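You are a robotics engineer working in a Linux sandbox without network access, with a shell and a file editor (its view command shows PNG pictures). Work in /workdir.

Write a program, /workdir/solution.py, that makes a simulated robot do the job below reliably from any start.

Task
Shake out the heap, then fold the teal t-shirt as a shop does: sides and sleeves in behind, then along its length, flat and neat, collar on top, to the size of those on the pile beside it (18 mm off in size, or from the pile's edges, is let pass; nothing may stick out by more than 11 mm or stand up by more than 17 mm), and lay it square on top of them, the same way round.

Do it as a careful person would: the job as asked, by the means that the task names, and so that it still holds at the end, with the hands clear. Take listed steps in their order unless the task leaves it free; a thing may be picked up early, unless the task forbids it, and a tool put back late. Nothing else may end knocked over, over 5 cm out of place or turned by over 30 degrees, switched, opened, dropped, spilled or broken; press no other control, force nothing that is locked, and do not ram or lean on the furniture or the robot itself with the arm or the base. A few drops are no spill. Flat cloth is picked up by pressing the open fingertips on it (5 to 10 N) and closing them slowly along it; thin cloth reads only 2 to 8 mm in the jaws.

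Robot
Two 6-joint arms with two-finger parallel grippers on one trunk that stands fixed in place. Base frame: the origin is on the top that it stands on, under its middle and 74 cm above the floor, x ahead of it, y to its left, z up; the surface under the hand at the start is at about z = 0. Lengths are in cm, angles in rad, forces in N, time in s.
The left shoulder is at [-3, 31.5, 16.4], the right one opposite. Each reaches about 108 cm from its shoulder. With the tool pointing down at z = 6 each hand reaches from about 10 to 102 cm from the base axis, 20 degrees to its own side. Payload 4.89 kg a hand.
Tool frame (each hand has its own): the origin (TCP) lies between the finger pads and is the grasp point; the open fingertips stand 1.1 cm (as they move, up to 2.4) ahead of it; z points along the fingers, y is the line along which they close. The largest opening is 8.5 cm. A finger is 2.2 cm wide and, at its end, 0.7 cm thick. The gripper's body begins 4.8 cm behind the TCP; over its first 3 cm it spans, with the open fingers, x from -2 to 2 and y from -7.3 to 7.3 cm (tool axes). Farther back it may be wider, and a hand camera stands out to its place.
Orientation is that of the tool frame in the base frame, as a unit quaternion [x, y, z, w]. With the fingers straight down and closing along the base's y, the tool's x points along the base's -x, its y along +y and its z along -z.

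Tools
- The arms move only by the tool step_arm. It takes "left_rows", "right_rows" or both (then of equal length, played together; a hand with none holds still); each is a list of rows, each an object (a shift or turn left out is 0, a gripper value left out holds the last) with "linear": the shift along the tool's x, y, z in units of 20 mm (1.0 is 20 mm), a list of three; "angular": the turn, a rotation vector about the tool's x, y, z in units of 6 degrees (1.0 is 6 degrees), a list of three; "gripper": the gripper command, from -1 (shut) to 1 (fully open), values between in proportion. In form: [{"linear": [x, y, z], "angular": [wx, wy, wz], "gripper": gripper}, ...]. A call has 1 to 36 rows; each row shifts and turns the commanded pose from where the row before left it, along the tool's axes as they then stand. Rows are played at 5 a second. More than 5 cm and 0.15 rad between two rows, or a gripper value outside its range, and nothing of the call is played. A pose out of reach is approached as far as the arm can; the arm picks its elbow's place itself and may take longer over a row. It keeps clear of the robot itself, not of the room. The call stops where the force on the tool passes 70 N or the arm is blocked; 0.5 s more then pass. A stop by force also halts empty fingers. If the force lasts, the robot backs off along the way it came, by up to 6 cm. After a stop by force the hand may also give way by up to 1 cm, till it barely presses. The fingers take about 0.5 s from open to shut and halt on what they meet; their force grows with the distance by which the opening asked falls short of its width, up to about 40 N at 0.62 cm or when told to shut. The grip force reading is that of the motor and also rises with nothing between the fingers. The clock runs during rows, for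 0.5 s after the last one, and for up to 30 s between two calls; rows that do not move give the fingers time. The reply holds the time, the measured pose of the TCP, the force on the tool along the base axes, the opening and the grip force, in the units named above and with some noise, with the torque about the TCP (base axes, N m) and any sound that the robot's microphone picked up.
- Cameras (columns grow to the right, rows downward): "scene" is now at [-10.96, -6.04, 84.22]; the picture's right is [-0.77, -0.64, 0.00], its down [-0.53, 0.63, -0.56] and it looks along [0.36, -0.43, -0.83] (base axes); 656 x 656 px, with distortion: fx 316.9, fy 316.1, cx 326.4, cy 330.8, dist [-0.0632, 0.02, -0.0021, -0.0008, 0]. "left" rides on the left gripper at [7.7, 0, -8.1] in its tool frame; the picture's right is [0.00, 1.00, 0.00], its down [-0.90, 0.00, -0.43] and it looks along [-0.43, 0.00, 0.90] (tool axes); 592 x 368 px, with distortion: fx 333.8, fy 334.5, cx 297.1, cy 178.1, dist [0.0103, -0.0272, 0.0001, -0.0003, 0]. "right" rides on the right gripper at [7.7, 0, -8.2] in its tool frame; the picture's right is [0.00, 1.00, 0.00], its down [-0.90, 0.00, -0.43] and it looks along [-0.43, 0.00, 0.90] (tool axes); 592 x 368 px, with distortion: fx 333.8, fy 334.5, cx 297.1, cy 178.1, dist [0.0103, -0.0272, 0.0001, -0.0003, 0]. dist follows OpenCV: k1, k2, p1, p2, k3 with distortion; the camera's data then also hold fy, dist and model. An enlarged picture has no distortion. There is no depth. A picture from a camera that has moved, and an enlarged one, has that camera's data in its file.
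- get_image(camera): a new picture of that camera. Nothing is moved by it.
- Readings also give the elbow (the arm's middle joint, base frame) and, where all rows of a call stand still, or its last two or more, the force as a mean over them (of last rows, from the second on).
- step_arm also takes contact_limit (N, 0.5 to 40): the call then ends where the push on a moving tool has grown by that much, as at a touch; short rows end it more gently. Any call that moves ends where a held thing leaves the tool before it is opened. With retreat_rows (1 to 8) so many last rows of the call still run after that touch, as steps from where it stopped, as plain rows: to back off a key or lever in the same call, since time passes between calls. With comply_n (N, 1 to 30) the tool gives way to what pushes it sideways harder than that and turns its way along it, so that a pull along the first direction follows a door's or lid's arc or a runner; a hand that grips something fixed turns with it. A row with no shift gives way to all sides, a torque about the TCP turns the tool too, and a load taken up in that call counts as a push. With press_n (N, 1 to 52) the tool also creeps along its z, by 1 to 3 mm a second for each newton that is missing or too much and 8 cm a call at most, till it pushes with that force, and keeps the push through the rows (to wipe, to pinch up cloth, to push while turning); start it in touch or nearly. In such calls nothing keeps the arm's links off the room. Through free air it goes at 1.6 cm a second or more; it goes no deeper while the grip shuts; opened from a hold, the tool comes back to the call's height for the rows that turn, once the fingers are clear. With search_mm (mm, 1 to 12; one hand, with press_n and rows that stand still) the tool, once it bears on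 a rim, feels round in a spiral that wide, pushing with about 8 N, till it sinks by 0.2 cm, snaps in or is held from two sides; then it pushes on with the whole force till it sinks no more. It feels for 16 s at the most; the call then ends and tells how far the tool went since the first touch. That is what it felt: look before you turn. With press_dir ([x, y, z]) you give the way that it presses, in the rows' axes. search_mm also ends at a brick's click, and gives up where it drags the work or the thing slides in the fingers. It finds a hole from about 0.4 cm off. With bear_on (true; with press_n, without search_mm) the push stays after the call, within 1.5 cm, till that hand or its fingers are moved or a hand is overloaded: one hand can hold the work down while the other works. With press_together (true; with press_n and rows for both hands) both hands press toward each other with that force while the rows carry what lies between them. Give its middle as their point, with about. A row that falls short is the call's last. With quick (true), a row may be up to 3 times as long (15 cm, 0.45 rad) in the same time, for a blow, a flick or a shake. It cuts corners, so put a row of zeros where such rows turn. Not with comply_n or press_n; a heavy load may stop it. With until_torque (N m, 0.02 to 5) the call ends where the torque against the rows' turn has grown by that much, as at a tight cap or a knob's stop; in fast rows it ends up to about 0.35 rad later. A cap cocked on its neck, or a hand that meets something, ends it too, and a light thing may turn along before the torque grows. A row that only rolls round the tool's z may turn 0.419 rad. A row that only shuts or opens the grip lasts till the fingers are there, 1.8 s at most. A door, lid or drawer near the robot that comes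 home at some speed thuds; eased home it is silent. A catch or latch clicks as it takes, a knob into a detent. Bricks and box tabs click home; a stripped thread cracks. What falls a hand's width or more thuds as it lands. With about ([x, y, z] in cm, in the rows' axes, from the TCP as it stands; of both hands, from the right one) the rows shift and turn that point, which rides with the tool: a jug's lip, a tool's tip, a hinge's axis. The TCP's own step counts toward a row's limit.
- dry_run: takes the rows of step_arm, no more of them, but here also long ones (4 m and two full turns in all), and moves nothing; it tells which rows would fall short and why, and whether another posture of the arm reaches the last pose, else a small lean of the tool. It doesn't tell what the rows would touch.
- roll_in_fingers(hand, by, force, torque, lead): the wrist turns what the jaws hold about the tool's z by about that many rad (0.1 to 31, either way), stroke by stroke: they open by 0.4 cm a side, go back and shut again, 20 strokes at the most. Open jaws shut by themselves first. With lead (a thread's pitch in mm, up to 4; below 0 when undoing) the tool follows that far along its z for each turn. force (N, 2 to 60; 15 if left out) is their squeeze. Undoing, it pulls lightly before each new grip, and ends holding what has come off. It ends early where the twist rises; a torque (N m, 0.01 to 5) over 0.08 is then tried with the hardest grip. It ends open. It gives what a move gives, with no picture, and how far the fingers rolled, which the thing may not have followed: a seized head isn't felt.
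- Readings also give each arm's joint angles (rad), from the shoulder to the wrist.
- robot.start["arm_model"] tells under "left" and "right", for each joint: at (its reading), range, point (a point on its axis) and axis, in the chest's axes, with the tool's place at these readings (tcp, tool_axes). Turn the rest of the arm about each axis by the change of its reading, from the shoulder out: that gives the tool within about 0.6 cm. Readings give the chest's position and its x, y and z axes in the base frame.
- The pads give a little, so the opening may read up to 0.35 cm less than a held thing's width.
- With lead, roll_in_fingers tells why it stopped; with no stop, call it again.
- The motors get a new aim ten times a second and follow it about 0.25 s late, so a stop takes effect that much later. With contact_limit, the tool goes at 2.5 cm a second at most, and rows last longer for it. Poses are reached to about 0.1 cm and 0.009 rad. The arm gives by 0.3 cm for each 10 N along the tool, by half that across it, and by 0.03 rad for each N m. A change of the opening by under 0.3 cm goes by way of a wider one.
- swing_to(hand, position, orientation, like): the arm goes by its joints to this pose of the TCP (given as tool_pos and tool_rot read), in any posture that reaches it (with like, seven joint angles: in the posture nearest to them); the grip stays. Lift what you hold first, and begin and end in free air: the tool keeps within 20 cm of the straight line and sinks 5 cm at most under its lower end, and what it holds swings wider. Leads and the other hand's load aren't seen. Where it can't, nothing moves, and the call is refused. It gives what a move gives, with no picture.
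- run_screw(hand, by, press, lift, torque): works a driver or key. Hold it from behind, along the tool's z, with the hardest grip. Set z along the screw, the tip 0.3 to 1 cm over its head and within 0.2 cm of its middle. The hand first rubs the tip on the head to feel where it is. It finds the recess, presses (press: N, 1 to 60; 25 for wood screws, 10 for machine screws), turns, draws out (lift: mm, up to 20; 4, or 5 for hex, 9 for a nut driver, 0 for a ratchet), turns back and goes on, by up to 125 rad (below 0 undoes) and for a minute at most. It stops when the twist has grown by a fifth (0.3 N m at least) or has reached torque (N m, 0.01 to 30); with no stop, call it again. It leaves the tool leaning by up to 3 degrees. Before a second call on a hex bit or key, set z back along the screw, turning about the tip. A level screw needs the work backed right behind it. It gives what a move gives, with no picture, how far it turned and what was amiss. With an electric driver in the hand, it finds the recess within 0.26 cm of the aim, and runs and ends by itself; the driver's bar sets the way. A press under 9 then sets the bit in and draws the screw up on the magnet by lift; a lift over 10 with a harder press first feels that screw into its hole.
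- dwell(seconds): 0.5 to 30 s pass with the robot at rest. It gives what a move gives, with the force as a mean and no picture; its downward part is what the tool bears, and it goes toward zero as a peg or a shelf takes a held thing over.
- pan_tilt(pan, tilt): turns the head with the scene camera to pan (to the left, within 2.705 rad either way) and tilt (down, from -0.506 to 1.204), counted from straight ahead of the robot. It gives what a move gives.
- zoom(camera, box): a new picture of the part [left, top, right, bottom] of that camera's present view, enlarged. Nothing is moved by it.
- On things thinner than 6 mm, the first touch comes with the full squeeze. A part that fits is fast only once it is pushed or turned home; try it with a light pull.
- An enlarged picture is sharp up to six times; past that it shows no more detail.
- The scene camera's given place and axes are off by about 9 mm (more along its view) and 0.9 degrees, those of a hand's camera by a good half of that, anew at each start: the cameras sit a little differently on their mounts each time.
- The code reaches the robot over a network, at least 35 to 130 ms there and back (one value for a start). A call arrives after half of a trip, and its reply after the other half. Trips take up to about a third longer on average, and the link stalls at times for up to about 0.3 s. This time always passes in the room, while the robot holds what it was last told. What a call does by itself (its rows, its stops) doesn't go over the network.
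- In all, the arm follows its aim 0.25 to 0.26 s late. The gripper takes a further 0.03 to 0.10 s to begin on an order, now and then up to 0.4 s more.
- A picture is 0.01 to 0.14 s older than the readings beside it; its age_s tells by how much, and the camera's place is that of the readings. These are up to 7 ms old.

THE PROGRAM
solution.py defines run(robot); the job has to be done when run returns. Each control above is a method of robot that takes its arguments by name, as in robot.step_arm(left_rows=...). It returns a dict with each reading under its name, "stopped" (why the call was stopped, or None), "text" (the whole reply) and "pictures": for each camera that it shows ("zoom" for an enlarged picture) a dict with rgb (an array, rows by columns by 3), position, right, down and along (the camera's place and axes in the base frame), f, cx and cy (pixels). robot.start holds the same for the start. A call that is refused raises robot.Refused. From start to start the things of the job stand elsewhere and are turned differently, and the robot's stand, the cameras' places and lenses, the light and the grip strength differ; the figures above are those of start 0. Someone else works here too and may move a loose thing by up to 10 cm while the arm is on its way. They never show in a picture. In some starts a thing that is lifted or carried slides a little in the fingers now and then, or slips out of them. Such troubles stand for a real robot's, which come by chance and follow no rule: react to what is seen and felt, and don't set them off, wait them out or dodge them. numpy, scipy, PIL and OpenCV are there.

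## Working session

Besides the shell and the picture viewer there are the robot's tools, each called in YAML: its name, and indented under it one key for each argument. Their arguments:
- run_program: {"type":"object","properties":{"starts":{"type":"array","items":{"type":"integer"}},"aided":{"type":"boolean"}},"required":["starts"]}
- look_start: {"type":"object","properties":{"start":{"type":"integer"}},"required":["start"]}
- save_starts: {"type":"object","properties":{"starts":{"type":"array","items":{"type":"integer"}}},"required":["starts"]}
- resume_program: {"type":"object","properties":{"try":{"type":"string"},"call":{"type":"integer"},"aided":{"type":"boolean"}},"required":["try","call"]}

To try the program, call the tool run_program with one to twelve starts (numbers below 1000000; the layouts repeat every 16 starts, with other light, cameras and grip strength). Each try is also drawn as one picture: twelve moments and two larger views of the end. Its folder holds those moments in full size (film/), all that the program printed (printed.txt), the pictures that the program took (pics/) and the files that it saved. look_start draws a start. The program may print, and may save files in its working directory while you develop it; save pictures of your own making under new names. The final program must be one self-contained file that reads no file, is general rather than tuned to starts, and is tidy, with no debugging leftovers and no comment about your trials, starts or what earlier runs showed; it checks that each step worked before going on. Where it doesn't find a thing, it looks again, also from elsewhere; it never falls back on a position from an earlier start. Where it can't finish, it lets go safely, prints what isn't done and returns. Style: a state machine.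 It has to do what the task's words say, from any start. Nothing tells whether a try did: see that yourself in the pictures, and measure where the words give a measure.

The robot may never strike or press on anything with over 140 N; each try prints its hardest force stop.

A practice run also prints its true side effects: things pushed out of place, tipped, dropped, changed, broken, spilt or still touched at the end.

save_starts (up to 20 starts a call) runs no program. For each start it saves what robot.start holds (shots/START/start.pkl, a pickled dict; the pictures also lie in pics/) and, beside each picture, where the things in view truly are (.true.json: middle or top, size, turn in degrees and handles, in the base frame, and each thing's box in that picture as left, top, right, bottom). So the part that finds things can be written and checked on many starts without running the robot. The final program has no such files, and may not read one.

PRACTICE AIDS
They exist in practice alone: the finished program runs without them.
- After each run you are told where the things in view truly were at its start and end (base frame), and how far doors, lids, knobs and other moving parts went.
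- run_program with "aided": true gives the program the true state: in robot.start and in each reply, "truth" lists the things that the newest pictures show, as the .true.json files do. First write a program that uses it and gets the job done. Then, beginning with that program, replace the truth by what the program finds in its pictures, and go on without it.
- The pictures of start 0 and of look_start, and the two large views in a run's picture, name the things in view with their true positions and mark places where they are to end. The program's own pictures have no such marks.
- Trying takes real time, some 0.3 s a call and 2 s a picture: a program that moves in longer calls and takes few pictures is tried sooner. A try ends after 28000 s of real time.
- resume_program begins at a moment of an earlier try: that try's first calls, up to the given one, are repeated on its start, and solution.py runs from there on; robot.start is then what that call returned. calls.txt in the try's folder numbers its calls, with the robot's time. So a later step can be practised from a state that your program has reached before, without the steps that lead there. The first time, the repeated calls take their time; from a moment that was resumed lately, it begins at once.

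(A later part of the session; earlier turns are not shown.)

View /workdir/pics/m1.png

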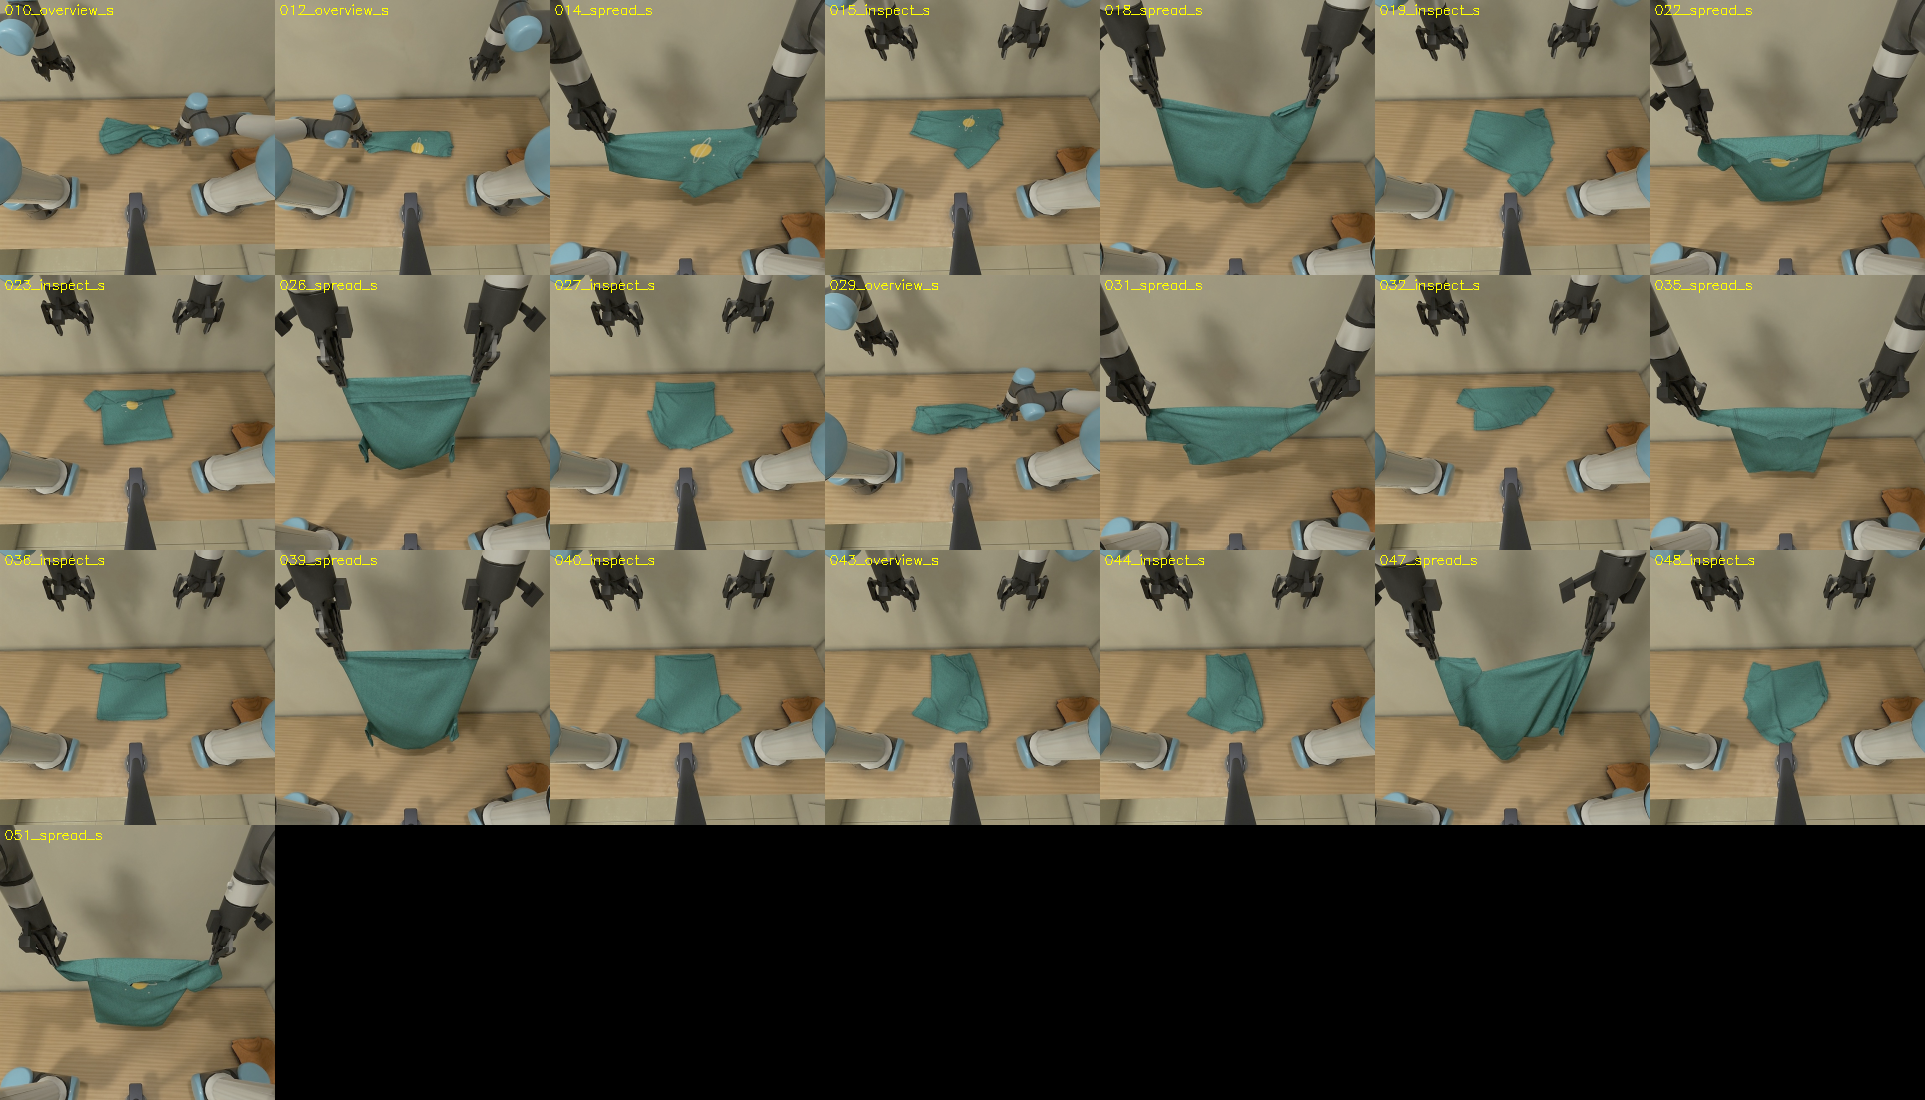

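View /workdir/pics/m2.png

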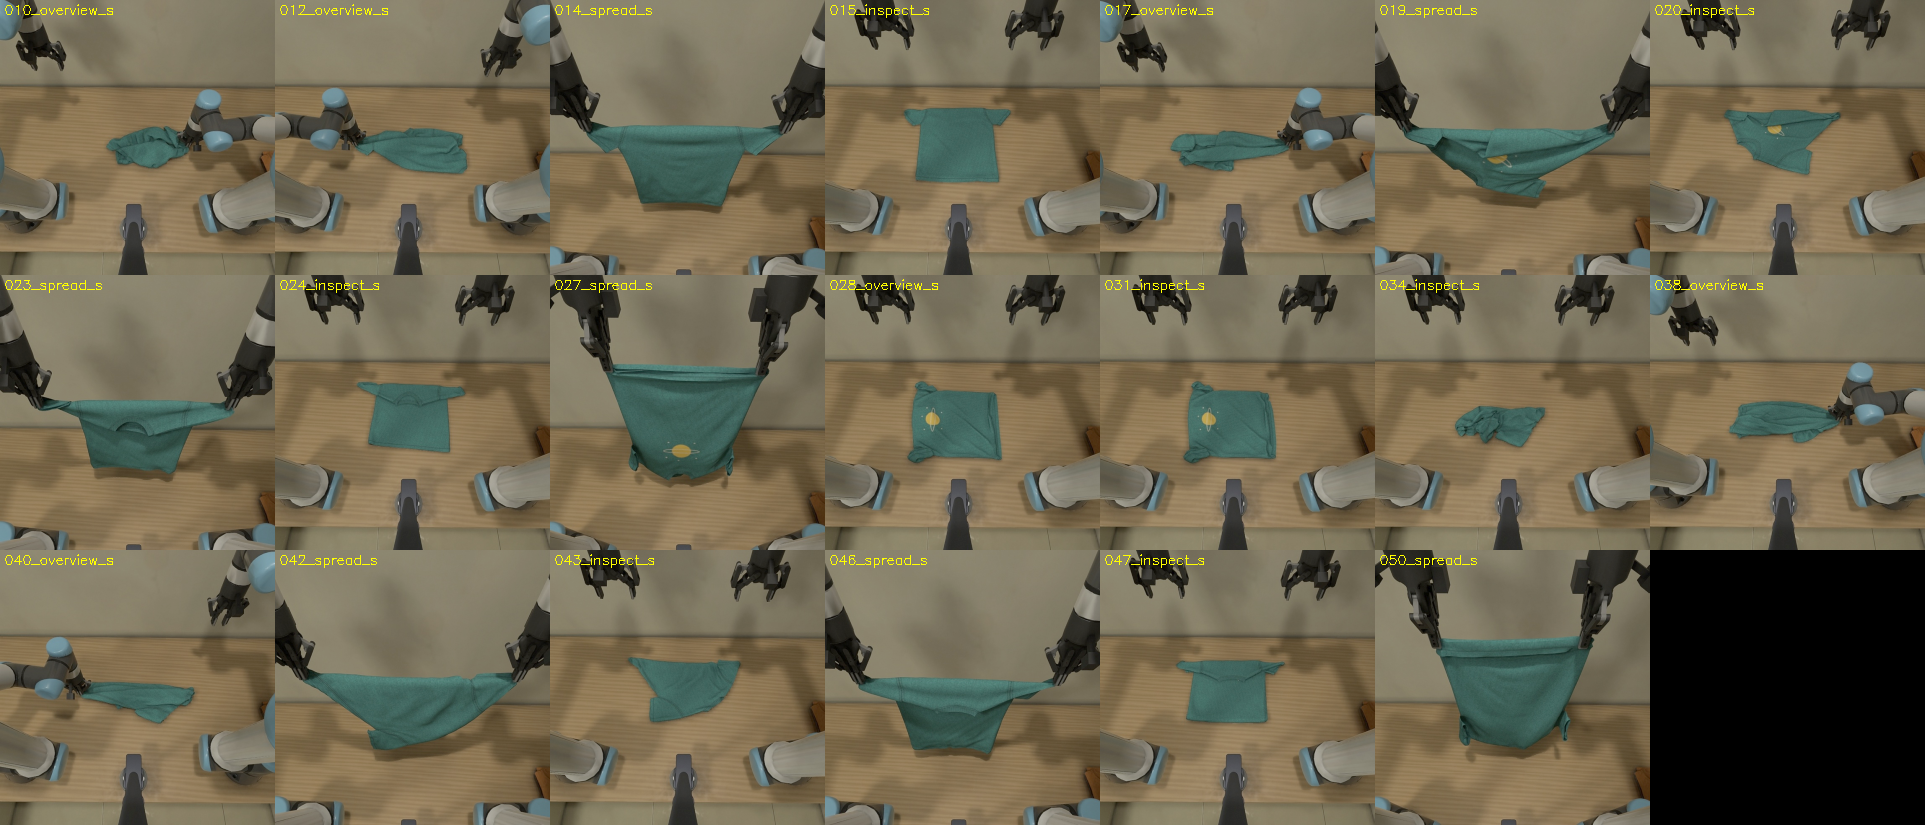

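```bash
cd /workdir; ls; ls dev; wc -l dev/p0_head.py dev/p1_see.py dev/p2_skill.py dev/p3_job.py dev/dbg.py; cat dev/p0_head.py
```

```text
__pycache__
dev
pics
runs
shots
solution.py
start0
arm.py
build.sh
dbg.py
e1.py
e10.py
e11.py
e2.py
e3.py
e4.py
e5.py
e6.py
e7.py
e8.py
e9.py
fold.py
lib0.py
lib1.py
m6.py
m7.py
m8.py
m9.py
mock.py
mont.py
ms.sh
ov.py
overs.py
p0_head.py
p1_see.py
p2_skill.py
p3_job.py
shape.py
tools.py
topview.py
unfold.py
vis_old.py
  172 dev/p0_head.py
  329 dev/p1_see.py
  204 dev/p2_skill.py
  524 dev/p3_job.py
   42 dev/dbg.py
 1271 total
"""Shakes out the teal t-shirt, folds it as a shop does and lays it on the pile.

The shirt is hung by its corners until it lies face down with the collar toward the robot.
Its sides are folded in and its hem is folded to the shoulders. The pile is then slid to where
both hands reach it, the folded shirt is turned over onto it, and the pile is pushed home.

Lengths are in cm and angles in degrees, unless a name says otherwise.
"""
from collections import Counter, namedtuple

import cv2
import numpy as np
from scipy import ndimage, optimize
from scipy.spatial.transform import Rotation

HANDS = ("left", "right")
SIDE = {"left": 1, "right": -1}
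OTHER = {"left": "right", "right": "left"}
DOWN = np.diag([-1.0, 1.0, -1.0])
TIP = 2.4
OPEN = 8.5
X, Y = np.eye(2)


class Setback(Exception):
    """A step went wrong in a way that letting go and looking again may mend."""


# ------------------------------------------------------------------ geometry

def every(hands, value):
    return {hand: value for hand in hands}


def unit(v):
    v = np.asarray(v, float)
    return v / max(np.linalg.norm(v), 1e-9)


def turned(xy, radians):
    c, s = np.cos(radians), np.sin(radians)
    return np.stack([c * xy[..., 0] - s * xy[..., 1], s * xy[..., 0] + c * xy[..., 1]], -1)


def left_of(d):
    return np.array([-d[1], d[0]])


def heading(d):
    return np.degrees(np.arctan2(d[1], d[0]))


def toward(degrees):
    return turned(X, np.radians(degrees))


def nearest(angle, wanted, period=360):
    return wanted + (angle - wanted + period / 2) % period - period / 2


def jaw_yaw(d, wanted):
    """The yaw nearest to the wanted one at which the jaws close along d."""
    return nearest(heading(d) - 90, wanted, 180)


def pose(xy, z, yaw=0.0, lean=(0.0, 0.0)):
    """Place of the shut fingertips, yaw, and the way that the gripper's body leans (degrees)."""
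    return np.array([*xy, z, yaw, *lean], float)


def shifted(p, xy=(0.0, 0.0), z=0.0):
    return p + pose(xy, z)


def tool_frame(p):
    swing = Rotation.from_rotvec(np.radians([-p[5], p[4], 0]))
    axes = (swing * Rotation.from_euler("z", p[3], degrees=True)).as_matrix() @ DOWN
    return p[:3] - TIP * axes[:, 2], axes


# -------------------------------------------------------------------- motion

class Arms:
    """Keeps the commanded poses, gathers rows for both hands and plays them."""

    def __init__(self, robot):
        self.robot = robot
        self.reading = robot.start
        self.rows = []
        self.at = {h: self.measured(h) for h in HANDS}
        self.cast = {}

    def measured(self, hand):
        axes = Rotation.from_quat(self.reading[hand + "_tool_rot"]).as_matrix()
        up = -axes[:, 2]
        lean = unit(up[:2]) * np.degrees(np.arccos(np.clip(up[2], -1, 1)))
        level = tool_frame(pose((0, 0), 0, 0, lean))[1].T @ axes
        joints = np.degrees(self.reading[hand + "_joint angles"])
        yaw = nearest(-heading(level[:2, 0]), SIDE[hand] * (joints[-1] - joints[0]))
        return np.r_[self.reading[hand + "_tool_pos"] - TIP * up, yaw, lean]

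    def call(self, name, **arguments):
        reply = getattr(self.robot, name)(**arguments)
        if "left_tool_pos" in reply:
            self.reading = reply
        return reply

    def to(self, goals=None, grip=None, step=4.5, turn=0.135, rows=1):
        """Queues a straight move. grip maps a hand to an opening, or to a first and a last one."""
        goals = goals or {}
        for hand, goal in goals.items():
            change = goal - self.at[hand]
            angle = np.radians(np.linalg.norm(change[3:]))
            way = np.linalg.norm(change[:3]) + TIP * np.radians(np.linalg.norm(change[4:]))
            rows = max(rows, int(np.ceil(way / step)), int(np.ceil(angle / turn)))
        start = dict(self.at)
        for k in range(1, rows + 1):
            row = {h: {} for h in {*goals, *(grip or ())}}
            for hand, goal in goals.items():
                place, axes = tool_frame(self.at[hand])
                self.at[hand] = start[hand] + (goal - start[hand]) * k / rows
                new_place, new_axes = tool_frame(self.at[hand])
                row[hand]["linear"] = (axes.T @ (new_place - place) / 2).tolist()
                row[hand]["angular"] = (Rotation.from_matrix(axes.T @ new_axes).as_rotvec(degrees=True) / 6).tolist()
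            for hand, width in (grip or {}).items():
                first, last = np.broadcast_to(width, 2)
                row[hand]["gripper"] = float(2 * (first + (last - first) * k / rows) / OPEN - 1)
            self.rows.append(row)
        return self

    def fast(self, goals, grip=None):
        return self.to(goals, grip, step=12, turn=0.33)

    def by(self, hands, xy=(0.0, 0.0), z=0.0, **options):
        return self.to({h: shifted(self.at[h], xy[h] if isinstance(xy, dict) else xy, z) for h in hands}, **options)

    def wait(self, rows=1):
        return self.to(rows=rows)

    def go(self, **options):
        """Plays the queued rows; raises Setback unless the hands arrive or a touch was asked for."""
        rows, self.rows = self.rows, []
        if not rows:
            return
        hands = [h for h in HANDS if any(h in row for row in rows)] or ["left"]
        feeling = "press_n" in options or "contact_limit" in options
        if not feeling:
            options["quick"] = any(np.linalg.norm(r.get("linear", 0)) > 2.45 or np.linalg.norm(r.get("angular", 0)) > 1.4
                                   for row in rows for r in row.values())
        for first in range(0, len(rows), 36):
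            part = {h + "_rows": [row.get(h, {}) for row in rows[first:first + 36]] for h in hands}
            reply = self.call("step_arm", **part, **options)
            short = "out of reach" in reply["text"]
            if reply["stopped"] or short:
                break
        off = max(np.linalg.norm(self.measured(h)[:3] - self.at[h][:3]) for h in hands)
        if reply["stopped"] or short or off > 1.5:
            self.at.update({h: self.measured(h) for h in hands})
            if not feeling and (reply["stopped"] or off > 1.5):
                raise Setback(reply["stopped"] or "a hand did not get where it was sent")
        elif feeling:
            for hand in hands:
                self.at[hand][:3] = self.measured(hand)[:3]

    def picture(self, camera, box=None):
        if box is None:
            picture = self.call("get_image", camera=camera)["pictures"][camera]
        else:
            picture = self.call("zoom", camera=camera, box=list(box))["pictures"]["zoom"]
        if camera not in self.cast:
            self.cast[camera] = colour_cast(picture)
        return {**picture, "cast": self.cast[camera]}
```

```bash
cd /workdir; cat dev/p1_see.py
```

```text
# -------------------------------------------------------------------- seeing

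WOOD = np.array([0.24, -0.42])


def project(picture, points):
    ray = points - picture["position"]
    depth = ray @ picture["along"]
    seen = depth > 0.5 * np.linalg.norm(ray, axis=-1)
    x, y = (ray @ picture[axis] / np.where(seen, depth, 1e3) for axis in ("right", "down"))
    if picture.get("dist") is not None:
        k1, k2, p1, p2, k3 = picture["dist"]
        r = x * x + y * y
        scale = 1 + k1 * r + k2 * r ** 2 + k3 * r ** 3
        x, y = (x * scale + 2 * p1 * x * y + p2 * (r + 2 * x * x),
                y * scale + 2 * p2 * x * y + p1 * (r + 2 * y * y))
    pixels = np.stack([picture["f"] * x + picture["cx"], picture.get("fy", picture["f"]) * y + picture["cy"]], -1)
    return np.where(seen[..., None], pixels, -9).astype(np.float32)


class Plan:
    """A level grid onto which pictures are redrawn as if seen from straight above."""

    def __init__(self, low, high, cell):
        self.low, self.cell = np.array(low, float), cell
        self.xy = np.stack(np.meshgrid(*(np.arange(a, b, cell) for a, b in zip(low, high)), indexing="ij"), -1)

    @classmethod
    def around(cls, xy, radius, cell):
        return cls(np.subtract(xy, radius), np.add(xy, radius + 1e-6), cell)

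    def view(self, picture, z):
        pixels = project(picture, np.dstack([self.xy, np.full(self.xy.shape[:2], z)]))
        return cv2.remap(picture["rgb"], pixels[..., 0], pixels[..., 1], cv2.INTER_LINEAR)

    def sample(self, field, xy):
        return ndimage.map_coordinates(field, np.moveaxis((xy - self.low) / self.cell, -1, 0), order=1, mode="nearest")

    def distance(self, mask):
        """Distance to the mask's outline, below zero inside it."""
        inside, outside = (cv2.distanceTransform(m.astype(np.uint8), cv2.DIST_L2, cv2.DIST_MASK_PRECISE)
                           for m in (mask, ~mask))
        return np.clip(np.where(mask, 0.5 - inside, outside - 0.5) * self.cell, -99, 99)


def chroma(rgb, cast=(0.0, 0.0)):
    """Red and blue against green, on a log scale, and the green itself."""
    red, green, blue = np.moveaxis(cv2.GaussianBlur(rgb.astype(np.float32), (0, 0), 0.8) + 2, -1, 0)
    return np.log(red / green) - cast[0], np.log(blue / green) - cast[1], green


def colour_cast(picture):
    """How far this camera's colours are off, judged by the wood in front of the robot."""
    red, blue, _ = chroma(Plan((15, -40), (54, 40), 0.5).view(picture, 0))
    wood = (red > 0.06) & (red < 0.42) & (blue < -0.2)
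    return np.array([np.median(red[wood]), np.median(blue[wood])]) - WOOD if wood.sum() > 200 else np.zeros(2)


def morph(mask, operation, size):
    return cv2.morphologyEx(mask.astype(np.uint8), operation, np.ones((size, size), np.uint8)) > 0


def main_parts(mask):
    labels, count = ndimage.label(morph(mask, cv2.MORPH_OPEN, 3))
    sizes = np.bincount(labels.ravel())[1:]
    return np.isin(labels, 1 + np.flatnonzero(sizes > 0.08 * sizes.max())) if count else labels > 0


def colours(rgb, cast):
    """Masks of the teal shirt, of the yellow print on its front, of the pile's orange top and of bare wood."""
    red, blue, green = chroma(rgb, cast)
    teal = morph(main_parts((red + blue < -0.46) & (red < -0.3)), cv2.MORPH_DILATE, 5) & (red < -0.15)
    yellow = np.zeros_like(teal)
    if teal.any():
        bright = green > 1.18 * np.median(green[teal])
        labels, _ = ndimage.label(morph(bright & (blue < -0.64) & (red > -0.05) & (red < 0.38), cv2.MORPH_OPEN, 3))
        yellow = np.isin(labels, labels[morph(teal, cv2.MORPH_DILATE, 7) & (labels > 0)])
        teal = ndimage.binary_fill_holes(morph(teal | yellow, cv2.MORPH_CLOSE, 5))
    orange = main_parts((red > 0.38) & (red - blue > 0.96) & ~teal)
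    return teal, yellow, ndimage.binary_fill_holes(orange), (red > 0.1) & (blue < -0.22) & ~teal & ~orange


class Patch:
    """What a picture shows of a thing, in plan. Its edge is the part of its outline that nothing hides."""

    def __init__(self, plan, mask, ground):
        self.plan, self.mask = plan, mask
        self.points = plan.xy[mask]
        self.area = len(self.points) * plan.cell ** 2
        self.centre = self.points.mean(0)
        self.outside = plan.distance(mask)
        self.off_ground = plan.distance(ground)
        contours = cv2.findContours(mask.astype(np.uint8), cv2.RETR_EXTERNAL, cv2.CHAIN_APPROX_NONE)[0]
        self.outline = np.vstack(contours)[:, 0, ::-1] * plan.cell + plan.low
        self.edge = self.outline[plan.sample(self.off_ground, self.outline) < 0.9]
        self.shown = len(self.edge) / len(self.outline)
        self.front = None

    def reach(self, origin, d, offset):
        """The outline's farthest point along d, on the line that passes the origin at that offset."""
        across = unit(offset) if np.any(offset) else left_of(d)
        near = self.outline[abs((self.outline - origin - offset) @ across) < 1.1]
        if not len(near):
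            raise Setback("the shirt is not where it was laid")
        return origin + offset + d * ((near - origin) @ d).max()

    def tip(self, d):
        """The outline's farthest point along d, and the way that it points."""
        along = self.outline @ d
        farthest = self.outline[along.argmax()]
        tip = self.outline[(along > along.max() - 0.4) & (np.linalg.norm(self.outline - farthest, axis=1) < 3)].mean(0)
        return tip, unit(tip - self.points[np.linalg.norm(self.points - tip, axis=1) < 6].mean(0))

    def corners(self):
        """Tips all round, with the share of their surroundings that the thing covers."""
        tips = [self.tip(toward(angle)) for angle in range(0, 360, 15)]
        return [(xy, out, (np.linalg.norm(self.points - xy, axis=1) < 5).sum() * self.plan.cell ** 2 / (25 * np.pi))
                for xy, out in tips]

    def side(self, origin, out, axis, span):
        """A line through the outline on that side: its distance at the origin, its slope and the worst bulge."""
        stations = np.arange(*span, 1.5)
        distances = np.array([(self.reach(origin, out, axis * v) - origin) @ out for v in stations])
        slope, distance = np.polyfit(stations, distances, 1)
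        return distance, slope, (distances - distance - slope * stations).max()


def see_shirt(picture, plan, z=0.5):
    teal, yellow, orange, wood = colours(plan.view(picture, z), picture["cast"])
    if teal.sum() * plan.cell ** 2 < 8:
        return None
    shirt = Patch(plan, teal, wood | orange)
    if yellow.sum() * plan.cell ** 2 > 1.5:
        shirt.front = plan.xy[yellow].mean(0)
    return shirt


def see_pile(picture, plan, z):
    _, _, orange, wood = colours(plan.view(picture, z), picture["cast"])
    return Patch(plan, orange, morph(wood, cv2.MORPH_DILATE, 9)) if orange.sum() * plan.cell ** 2 > 25 else None


def table_end(picture, origin, d, farthest):
    """How far from the origin the wood ends along d, or the farthest if it goes on."""
    steps = np.arange(0, farthest, 0.25)
    xy = origin + steps[:, None, None] * d + np.arange(-14, 14, 0.5)[:, None] * left_of(d)
    pixels = project(picture, np.dstack([xy, np.zeros(xy.shape[:2])]))
    red, blue, _ = chroma(cv2.remap(picture["rgb"], pixels[..., 0], pixels[..., 1], cv2.INTER_LINEAR), picture["cast"])
    wood = ((red - blue > 0.54) & (red > 0.12)).mean(1) > 0.12
    ends = np.flatnonzero(morph(wood[:, None], cv2.MORPH_OPEN, 7))
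    return steps[ends[-1]] if len(ends) else 0.0


class Box:
    """The rectangle that a folded piece fills; bulge tells how far anything sticks out of its sides."""

    def __init__(self, centre, axis, width, length, bulge=0.0):
        self.centre, self.axis, self.width, self.length, self.bulge = centre, axis, width, length, bulge

    @classmethod
    def fit(cls, patch, axis=None):
        centre, size, angle = cv2.minAreaRect(patch.outline.astype(np.float32))
        axis = toward(angle + 90 * (size[1] > size[0]) if axis is None else nearest(angle, heading(axis), 90))
        centre = np.array(centre)
        for _ in range(2):
            along, across = (patch.outline - centre) @ axis, (patch.outline - centre) @ left_of(axis)
            first, last = np.percentile(along, (1, 99))
            centre, length = centre + axis * (first + last) / 2, last - first
            left, right = (patch.side(centre, s * left_of(axis), axis, (-0.36 * length, 0.36 * length)) for s in (1, -1))
            bulge = max(across.max() - left[0], -across.min() - right[0])
            centre = centre + left_of(axis) * (left[0] - right[0]) / 2
            axis = unit(axis + left_of(axis) * (left[1] - right[1]) / 2)
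        return cls(centre, axis, left[0] + right[0], length, bulge)

    @classmethod
    def mean(cls, boxes):
        parts = [np.mean([getattr(b, name) for b in boxes], 0) for name in ("centre", "axis", "width", "length", "bulge")]
        return cls(parts[0], unit(parts[1]), *parts[2:])

    def moved(self, centre, axis):
        return Box(np.asarray(centre, float), axis, self.width, self.length)

    def beyond(self, xy):
        """How far points lie outside the rectangle; below zero inside it."""
        offset = xy - self.centre
        return np.maximum(abs(offset @ self.axis) - self.length / 2, abs(offset @ left_of(self.axis)) - self.width / 2)

    def corners(self):
        return np.array([self.centre + (a * self.length * self.axis + b * self.width * left_of(self.axis)) / 2
                         for a in (1, -1) for b in (1, -1)])

    def __str__(self):
        return "%.1f x %.1f at (%.1f, %.1f) heading %.0f, bulge %.1f" % (
            self.width, self.length, *self.centre, heading(self.axis), self.bulge)


def collar_end(picture, box, z):
    """The end of the pile's top shirt that shows the seams of a collar."""
    plan = Plan.around(box.centre, 18, 0.15)
    shade = np.log(chroma(plan.view(picture, z))[2])
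    seams = abs(cv2.GaussianBlur(shade, (0, 0), 1.5) - cv2.GaussianBlur(shade, (0, 0), 5))
    along, across = (plan.xy - box.centre) @ box.axis, (plan.xy - box.centre) @ left_of(box.axis)
    scores = [seams[(abs(s * along - box.length / 2 + 5.5) < 3) & (abs(across) < 5)].mean() for s in (1, -1)]
    return box.axis if scores[0] > scores[1] else -box.axis


# A t-shirt's outline about its middle: across, and from the hem toward the collar.
HEM, ARMPIT, CUFF_LOW, CUFF_TOP, NECK = np.array([[17.8, -23], [17.8, 6], [21.6, 4.8], [26.6, 14.8], [6, 23]])
HALF_OUTLINE = np.array([HEM, ARMPIT, CUFF_LOW, CUFF_TOP, NECK])
PATTERN = np.vstack([HALF_OUTLINE, [[0, 21.8]], HALF_OUTLINE[::-1] * (-1, 1)])
PATTERN_RIM = np.vstack([np.linspace(a, b, max(1, round(np.linalg.norm(b - a) / 3)), endpoint=False)
                         for a, b in zip(PATTERN, np.roll(PATTERN, -1, 0))])
PATTERN_PLAN = Plan.around((0, 0), 70, 0.2)
PATTERN_DISTANCE = PATTERN_PLAN.distance(cv2.fillPoly(
    np.zeros(PATTERN_PLAN.xy.shape[:2], np.uint8),
    [np.round((PATTERN - PATTERN_PLAN.low)[:, ::-1] / PATTERN_PLAN.cell).astype(np.int32)], 1) > 0)
PRINT = np.array([[0, 7.0]])
ROLL = 0.8
# Places to hold it by: the corner, the point on the edge beside it, and the way out of the cloth there.
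HANDLES = {
    "hem": (HEM, HEM - 1.9 * X, -Y),
    "side": (HEM, HEM + 2 * Y, X),
    "cuff": (CUFF_TOP, CUFF_TOP + 2 * unit(CUFF_LOW - CUFF_TOP), unit(CUFF_TOP - NECK)),
}


def laid(lie, uv):
    """Where pattern points come to lie, and how far they are on the unfolded side of the fold.

    A lie is x, y, turn (rad), the fold's normal (rad) and the fold's distance from the origin.
    """
    lie = np.asarray(lie)[..., None, :]
    normal = turned(X, lie[..., 3])
    xy = turned(uv, lie[..., 2]) + lie[..., :2]
    depth = (xy * normal).sum(-1) - lie[..., 4]
    return xy - 2 * np.minimum(depth, 0)[..., None] * normal, depth


def layers(lie, xy):
    """Distances of table points from the part that lies as it is, from the part folded over, and from the fold."""
    lie = np.asarray(lie)[..., None, :]
    normal = turned(X, lie[..., 3])
    depth = (xy * normal).sum(-1) - lie[..., 4]
    kept, folded = (PATTERN_PLAN.sample(PATTERN_DISTANCE, turned(p - lie[..., :2], -lie[..., 2]))
                    for p in (xy, xy - 2 * depth[..., None] * normal))
    return kept, folded, depth


def misfits(lie, shirt, edge):
    kept, folded, depth = layers(lie, edge)
    rim, rim_depth = laid(lie, PATTERN_RIM)
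    in_view = (shirt.plan.sample(shirt.off_ground, rim) < 1.5) & (abs(rim_depth) > 1.5)
    parts = [np.maximum(np.minimum(kept, folded), ROLL - depth),
             np.maximum(shirt.plan.sample(shirt.outside, rim), 0) * in_view]
    if shirt.front is not None:
        stray = np.linalg.norm(laid(lie, PRINT)[0] - shirt.front, axis=-1)
        parts.append(np.repeat(np.maximum(stray - 4.5, 0), len(edge) // 8, -1))
    return np.concatenate(parts, -1)


def fit_lies(shirt):
    """The flat lie and the once-folded lie that explain the outline best, each with its misfit."""
    edge = shirt.edge[np.linspace(0, len(shirt.edge) - 1, 110).astype(int)]
    turns = np.radians(np.arange(0, 360, 12))

    def cost(lie, points):
        return np.mean(np.sqrt(1 + np.minimum(misfits(lie, shirt, points) ** 2, 64)) - 1, -1)

    def refined(lie, free):
        steps = np.diag([0.1, 0.1, 0.004, 0.002, 0.1])[:free]

        def slopes(x):
            ahead, behind = (misfits(np.r_[x, lie[free:]] + s * steps, shirt, edge) for s in (1, -1))
            return ((ahead - behind) / (2 * steps.sum(1)[:, None])).T

        x = optimize.least_squares(lambda x: misfits(np.r_[x, lie[free:]], shirt, edge), lie[:free], slopes,
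                                   loss="soft_l1", x_scale=[1, 1, 0.04, 0.04, 1][:free], max_nfev=25).x
        return cost(np.r_[x, lie[free:]], edge), np.r_[x, lie[free:]]

    def best(guesses, count, free):
        chosen = []
        for lie in guesses[np.argsort(cost(guesses, edge[::3]))[:60]]:
            if len(chosen) < count and all(abs(nearest(lie[2] - c[2], 0, 2 * np.pi)) > 0.3 for c in chosen):
                chosen.append(lie)
        return [refined(lie, free) for lie in chosen]

    flat = best(np.array([[*shirt.centre, turn, 0, -200] for turn in turns]), 2, 3)
    folded = []
    hull = cv2.approxPolyDP(cv2.convexHull(shirt.outline.astype(np.float32)), 1.2, True)[:, 0].astype(float)
    for a, b in sorted(zip(hull, np.roll(hull, -1, 0)), key=lambda ends: -np.linalg.norm(ends[1] - ends[0]))[:3]:
        along = unit(b - a)
        normal = left_of(along) * np.sign(left_of(along) @ (shirt.centre - a))
        foot = a + along * (along @ (shirt.centre - a))
        folded += best(np.array([[*(foot + along * i + normal * j), turn, np.radians(heading(normal)), normal @ a - ROLL]
                                 for i in range(-9, 10, 3) for j in range(0, 25, 3) for turn in turns]), 4, 5)
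    return [min(fits, key=lambda fit: fit[0]) for fits in (flat, folded)]


def body_frame(shirt, lie):
    """Middle of a flat shirt and the way to its collar, going by the body alone, since sleeves lie as they like."""
    def distances(x, points):
        return PATTERN_PLAN.sample(PATTERN_DISTANCE, turned(points - x[:2], -x[2]))

    x = lie[:3]
    for _ in range(3):
        u, v = turned(shirt.edge - x[:2], -x[2]).T
        body = shirt.edge[((v > -19) & (v < 3)) | ((abs(v) > 17) & (abs(u) < 14))]
        x = optimize.least_squares(distances, x, "3-point", loss="soft_l1", f_scale=0.3, x_scale=[1, 1, 0.05],
                                   args=(body,)).x
    return x[:2], turned(Y, x[2])


def find_handle(shirt, lie, name, mirror):
    """The point on the outline at a handle and the way out there; None if other cloth lies over or under it."""
    corner, point, out = (np.multiply(v, (mirror, 1)) for v in HANDLES[name])
    (corner, point, inner, deep), depth = laid(lie, np.array([corner, point, point - out, point - 4 * out]))
    if abs(depth[1]) < 7:
        along = left_of(turned(X, lie[3]))
        tip, out = shirt.tip(along * np.sign(along @ (point - shirt.centre)))
        return (tip, out) if np.linalg.norm(tip - point) < 9 else None
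    kept, folded, _ = layers(lie, np.array([point, deep]))
    near = shirt.outline[np.linalg.norm(shirt.outline - point, axis=1) < 6.5]
    if (folded if depth[1] > 0 else kept).min() < 0.5 or len(near) < 8:
        return None
    out = unit(point - inner)
    seen = near[(near @ unit(out + unit(corner - point))).argmax()]
    return point + seen - corner, out
```

```bash
cd /workdir; cat dev/p2_skill.py; cat dev/dbg.py; cat dev/build.sh
```

```text
# -------------------------------------------------------------------- skills

Grip = namedtuple("Grip", "xy out yaw bite")
PARK = {h: pose((46, SIDE[h] * 20), 42) for h in HANDS}
ASIDE = {h: pose((50, SIDE[h] * 30), 30) for h in HANDS}
WRIST = 25.0
WRIST_OFFSET = 13.3
GAP = 1.0


class Worker(Arms):
    """The moves that the job is made of, with what they need to know of the room."""

    def __init__(self, robot):
        super().__init__(robot)
        self.base = {h: np.array(robot.start["arm_model"][h]["point"][0][:2]) for h in HANDS}
        self.wall = 60.0
        self.holding = set()

    def bearing(self, hand, xy):
        """The yaw at which the last joint is in the middle of its range."""
        away = xy - self.base[hand]
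        return heading(away) + SIDE[hand] * np.degrees(np.arcsin(min(1, WRIST_OFFSET / np.linalg.norm(away))))

    def leaning(self, hand, xy, z, yaw, radius=26, least=0):
        """A pose tipped about the jaws' line far enough to keep the wrist off its own base, but not into the wall."""
        away = xy - self.base[hand]
        d = toward(yaw) * (1 if least or toward(yaw) @ away >= 0 else -1)
        tilt = next((t for t in range(least, 40) if np.linalg.norm(away + WRIST * np.sin(np.radians(t)) * d) >= radius), 40)
        if d[0] > 0.01:
            tilt = min(tilt, np.degrees(np.arcsin(np.clip((self.wall - 6.5 - xy[0]) / (33 * d[0]), 0, 1))))
        return pose(xy, z, yaw, d * tilt)

    def can_pinch(self, hand, grip):
        radius = np.linalg.norm(grip.xy - self.base[hand])
        others = min(np.linalg.norm(grip.xy - self.base[OTHER[hand]]) - 19, np.linalg.norm(grip.xy - (1, 0)) - 10)
        tilt = np.linalg.norm(self.leaning(hand, grip.xy, 0, grip.yaw)[4:])
        return radius < 86 and others > 0 and tilt < 26 and grip.xy[0] < self.wall - 6

    def grip_for(self, hand, xy, out, bite=2.6, later=0.0):
        """A grip across the edge, with the yaw that leaves the wrist and its camera most room, also for a later turn."""
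        def cost(yaw):
            camera = xy - 10 * toward(yaw)
            cramped = (camera[0] > self.wall - 3 or np.linalg.norm(camera - (1, 0)) < 9
                       or min(np.linalg.norm(camera - base) for base in self.base.values()) < 21)
            now = abs(self.bearing(hand, xy) - yaw)
            then = abs(self.bearing(hand, (36, SIDE[hand] * 16)) - yaw - later)
            return max(now, then) + 80 * cramped + 200 * (now > 168)

        return Grip(xy, out, min(jaw_yaw(out, 0) + np.array([-180, 0, 180]), key=cost), bite)

    def park(self, places=PARK):
        low = [h for h in places if self.at[h][2] < 14]
        if low:
            self.fast({h: shifted(self.at[h], z=18 - self.at[h][2]) for h in low})
        self.fast(places, every(places, OPEN)).go()

    def picture_from_above(self, hand, xy, yaw, tilt):
        d = toward(yaw)
        place = self.leaning(hand, xy + 2 * d, 30, yaw, 33, tilt)
        self.fast({hand: place}, {hand: OPEN}).go()
        return self.picture(hand)

    def aim(self, hand, shirt, xy, z):
        """The shift that brings the known outline near xy onto what the hand's camera sees."""
        plan = Plan.around(xy, 13, 0.15)
        seen = see_shirt(self.picture(hand), plan, z)
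        known = shirt.edge[np.linalg.norm(shirt.edge - xy, axis=1) < 7.5]
        if seen is None or len(known) < 10:
            raise Setback("the shirt is not under the hand")
        shifts = Plan.around((0, 0), 4, 0.2).xy.reshape(-1, 2)
        misfit = np.minimum(abs(plan.sample(seen.outside, known[::2] + shifts[:, None])), 1.2).mean(1)
        best = (misfit + 0.01 * np.linalg.norm(shifts, axis=1)).argmin()
        note("aim", hand, shifts[best], misfit[best])
        if misfit[best] > 0.7:
            raise Setback("the shirt has moved")
        return shifts[best]

    def pinch(self, grips, shirt, level=0.0, thickness=0.4, hover=14):
        """One finger presses on the cloth a bite from its edge, the other sweeps the edge up to it."""
        hands = list(grips)
        self.fast({h: self.leaning(h, np.minimum(g.xy, (self.wall - 9, 99)), level + hover, g.yaw)
                   for h, g in grips.items()}, every(hands, OPEN)).go()
        edges = {h: g.xy + self.aim(h, shirt, g.xy, level + thickness) for h, g in grips.items()}
        widths = {h: g.bite + GAP for h, g in grips.items()}
        self.to({h: self.leaning(h, edges[h] + (GAP - widths[h] / 2) * g.out, level + 3.5, g.yaw)
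                 for h, g in grips.items()}, widths)
        self.by(hands, z=min(thickness, 1.0) - 3.6, step=2).go()
        self.by(hands, rows=2)
        self.by(hands, {h: (0.3 - widths[h]) / 2 * g.out for h, g in grips.items()}, grip=every(hands, 0), rows=2)
        self.holding.update(hands)
        self.by(hands).go(press_n=7)
        weak = [h for h in hands if self.reading[h + "_grip_force"] < 15]
        if weak:
            self.by(hands, z=0.2, grip={h: self.reading[h + "_opening"] + 0.35 for h in weak})
            self.by(hands, z=0.2, grip=every(weak, 0), rows=2).go()
        self.check_hold()
        return edges

    def check_hold(self):
        for hand in self.holding:
            if self.reading[hand + "_opening"] < 0.1:
                raise Setback("the %s hand holds nothing" % hand)

    def release(self, ahead, comb=3.5):
        """Opens, then strokes the pinched edge flat with the inner finger before lifting off."""
        hands = list(ahead)
        self.go()
        self.check_hold()
        self.holding.difference_update(hands)
        self.by(hands, {h: 1.5 * ahead[h] for h in hands}, grip=every(hands, (0.6, 3.0)), rows=3).wait()
        ends = {h: self.at[h][:2] + comb * ahead[h] for h in hands}
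        strokes = {h: np.clip(ends[h], (7.3, -99), (self.wall - 5.3, 99)) - self.at[h][:2] for h in hands}
        self.by(hands, strokes, rows=2).by(hands, z=8).go()

    def shake(self, hands, amplitude):
        for _ in range(2):
            self.by(hands, z=-amplitude, step=15).wait().by(hands, z=amplitude, step=15).wait()
        self.wait().go()
        self.check_hold()

    def arc(self, ends, heights, rows):
        """Queues the path on which pinched cloth turns over a fold without dragging what lies flat."""
        starts = {h: self.at[h].copy() for h in ends}
        for s in np.linspace(0, 1, rows + 1)[1:]:
            goals = {}
            for hand, start in starts.items():
                way = ends[hand] - start[:2]
                rise = 0.39 * np.linalg.norm(way) * abs(np.sin(np.pi * s)) ** 1.2
                goals[hand] = pose(start[:2] + way * (0.7 * s + 0.15 * (1 - np.cos(np.pi * s))),
                                   start[2] + (heights[hand] - start[2]) * s + rise, start[3])
            self.to(goals, step=15)

    def pair(self):
        """Middle of the two hands, the turn of their line from the y axis, and their distance."""
        left, right = (self.at[h][:2] for h in HANDS)
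        return (left + right) / 2, nearest(heading(left - right) - 90, 0), np.linalg.norm(left - right)

    def both(self, middle, z, turn=0.0, width=None, lean=(0, 0), yaws=None, step=10.0):
        """Queues a move of both hands as a pair; their yaws go along with their line unless given."""
        middle0, turn0, width0 = self.pair()
        starts = {h: self.at[h].copy() for h in HANDS}
        width = width or width0
        parts = max(1, int(np.ceil(abs(turn - turn0) / 18)))
        for s in np.linspace(0, 1, parts + 1)[1:]:
            half = toward(90 + turn0 + (turn - turn0) * s) * (width0 + (width - width0) * s) / 2
            goals = {}
            for hand, start in starts.items():
                end = pose((0, 0), z, yaws[hand] if yaws else start[3] + turn - turn0, lean)
                goal = start + (end - start) * s
                goal[:2] = middle0 + (middle - middle0) * s + SIDE[hand] * half
                bearing = self.bearing(hand, goal[:2])
                goal[3] = np.clip(goal[3], bearing - 165, bearing + 165)
                goals[hand] = goal
            self.to(goals, step=step, turn=0.33)
        return self

    def drag(self, hand, pile, path, top, d):
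        """Slides the pile along a path of (centre, heading), pressing on it toward d of its middle; tells its height."""
        def over(centre, angle, z):
            yaw = heading(d) + angle - heading(pile.axis)
            return self.leaning(hand, centre + 6 * toward(yaw), z, yaw, 33, 15)

        self.fast({hand: over(pile.centre, heading(pile.axis), top + 3)}, {hand: OPEN - 0.5}).go()
        self.by([hand], z=-5.5, step=1).go(contact_limit=5)
        z = self.at[hand][2]
        if z < top - 2.2:
            raise Setback("the pile is not under the hand")
        self.by([hand], rows=4)
        for centre, angle in path:
            self.to({hand: over(centre, angle, z - 0.2)}, step=2.6)
        self.go(press_n=25)
        self.by([hand], z=7, grip={hand: OPEN}).go()

    def push(self, hand, start, end, angles):
        """Pushes with both open fingertips low over the table, so that only the pile's lowest shirt is touched."""
        def tips(xy, yaw, height):
            place = self.leaning(hand, xy, 0, yaw, 31, 24)
            tilt = np.radians(np.linalg.norm(place[4:]))
            return shifted(place, (1.1 * np.cos(tilt) - 1.3 * np.sin(tilt)) * toward(yaw),
                           height + 1.1 * np.sin(tilt) - 1.3 * np.cos(tilt))

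        back = 2.5 * toward(angles[0])
        self.fast({hand: tips(start + back, angles[0], 16)}, {hand: OPEN - 0.5}).to({hand: tips(start + back, angles[0], 0.7)})
        self.to({hand: tips(start, angles[0], 0.7)}, step=1.3)
        parts = max(1, int(np.linalg.norm(end - start) / 3.6))
        for s in np.linspace(0, 1, parts + 1)[1:]:
            self.to({hand: tips(start + (end - start) * s, angles[0] + (angles[1] - angles[0]) * s, 0.7)}, step=2.4)
        self.by([hand]).go()
        self.by([hand], 2 * toward(angles[1]), grip={hand: OPEN}).by([hand], z=14).go()

    def let_go(self, level):
        """Lowers whatever the hands still hold onto the table, opens them and lifts them clear."""
        self.rows = []
        self.at = {h: self.measured(h) for h in HANDS}
        loaded = [h for h in self.holding if self.reading[h + "_opening"] >= 0.1 and self.at[h][2] > level + 8]
        self.holding.clear()
        if loaded:
            self.to({h: pose(np.clip(self.at[h][:2], (30, -20), (self.wall - 14, 24)), level + 5, self.at[h][3])
                     for h in loaded}, step=8, turn=0.3).go()
        self.to(grip=every(HANDS, 4.0), rows=3).by(HANDS, z=6).go()
        self.park()


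# ---- development aids
import time, pickle, sys, builtins
np.set_printoptions(precision=2, suppress=True, linewidth=200)
_D=dict(log=None,n=0,t0=time.time(),calls=0)
def log(*a):
    if _D['log'] is None: _D['log']=open('log.txt','w')
    builtins.print(*a,file=_D['log'],flush=True)
def print(*a): builtins.print(*a); log('>>',*a)
def note(*a): log('  -',*[('%.2f'%x if isinstance(x,(float,np.floating)) else x) for x in a])
_call=Arms.call
def _logged(s,name,**k):
    o=_call(s,name,**k); _D['calls']+=1
    fr=sys._getframe(1); names=[]
    while fr and len(names)<2:
        if fr.f_code.co_name not in('go','picture','<lambda>','<dictcomp>','<listcomp>','snap','_pic'): names.append(fr.f_code.co_name)
        fr=fr.f_back
    tag='<'.join(names); f=lambda v:' '.join('%.1f'%x for x in v); r=s.reading; _D['tag']=names[0]; _D['truth']=o.get('truth')
    if name not in('get_image','zoom'):
        log('#%d'%_D['calls'],tag,'t',r['time_s'],'r%.0f'%(time.time()-_D['t0']),*[f"| {f(s.measured(h)[:3])} F {f(r[h+'_force'])} o{r[h+'_opening']} g{r[h+'_grip_force']:.0f}" for h in HANDS if name!='step_arm' or h+'_rows' in k])
        for l in o['text'].split('\n'):
            if not l.startswith(('left_','right_','chest','head','time','left joints allow','right joints allow')) and l.strip(): log('    !',l[:220])
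    return o
Arms.call=_logged
_picture=Arms.picture
def _pic(s,camera,box=None):
    p=_picture(s,camera,box); _D['n']+=1; nm='%03d_%s_%s'%(_D['n'],_D.pop('name',_D['tag']).replace('picture_from_',''),camera[0])
    cv2.imwrite(nm+'.jpg',p['rgb'][...,::-1]); pickle.dump({**p,'truth':_D['truth'],'call':_D['calls'],'read':{a:v for a,v in s.reading.items() if a not in('pictures','arm_model')}},open(nm+'.pkl','wb'))
    log('   pic',nm,'#%d'%_D['calls']); return p
Arms.picture=_pic
def snap(arms,name,camera,box=None):
    _D['name']=name; return arms.picture(camera,box)
_jrun=Job.run
def _run(s):
    _D['job']=s; return _jrun(s)
Job.run=_run
_insp=Job.inspect
def inspect(s):
    return s.give_up if s.worker.reading['time_s']>_D.get('cap',260) else _insp(s)
Job.inspect=inspect
MOST_VISITS['recover']=5
#!/bin/bash
cd /workdir; cat dev/p0_head.py dev/p1_see.py dev/p2_skill.py dev/p3_job.py dev/dbg.py "$@" > solution.py; python3 -m py_compile solution.py && wc -l solution.py
```

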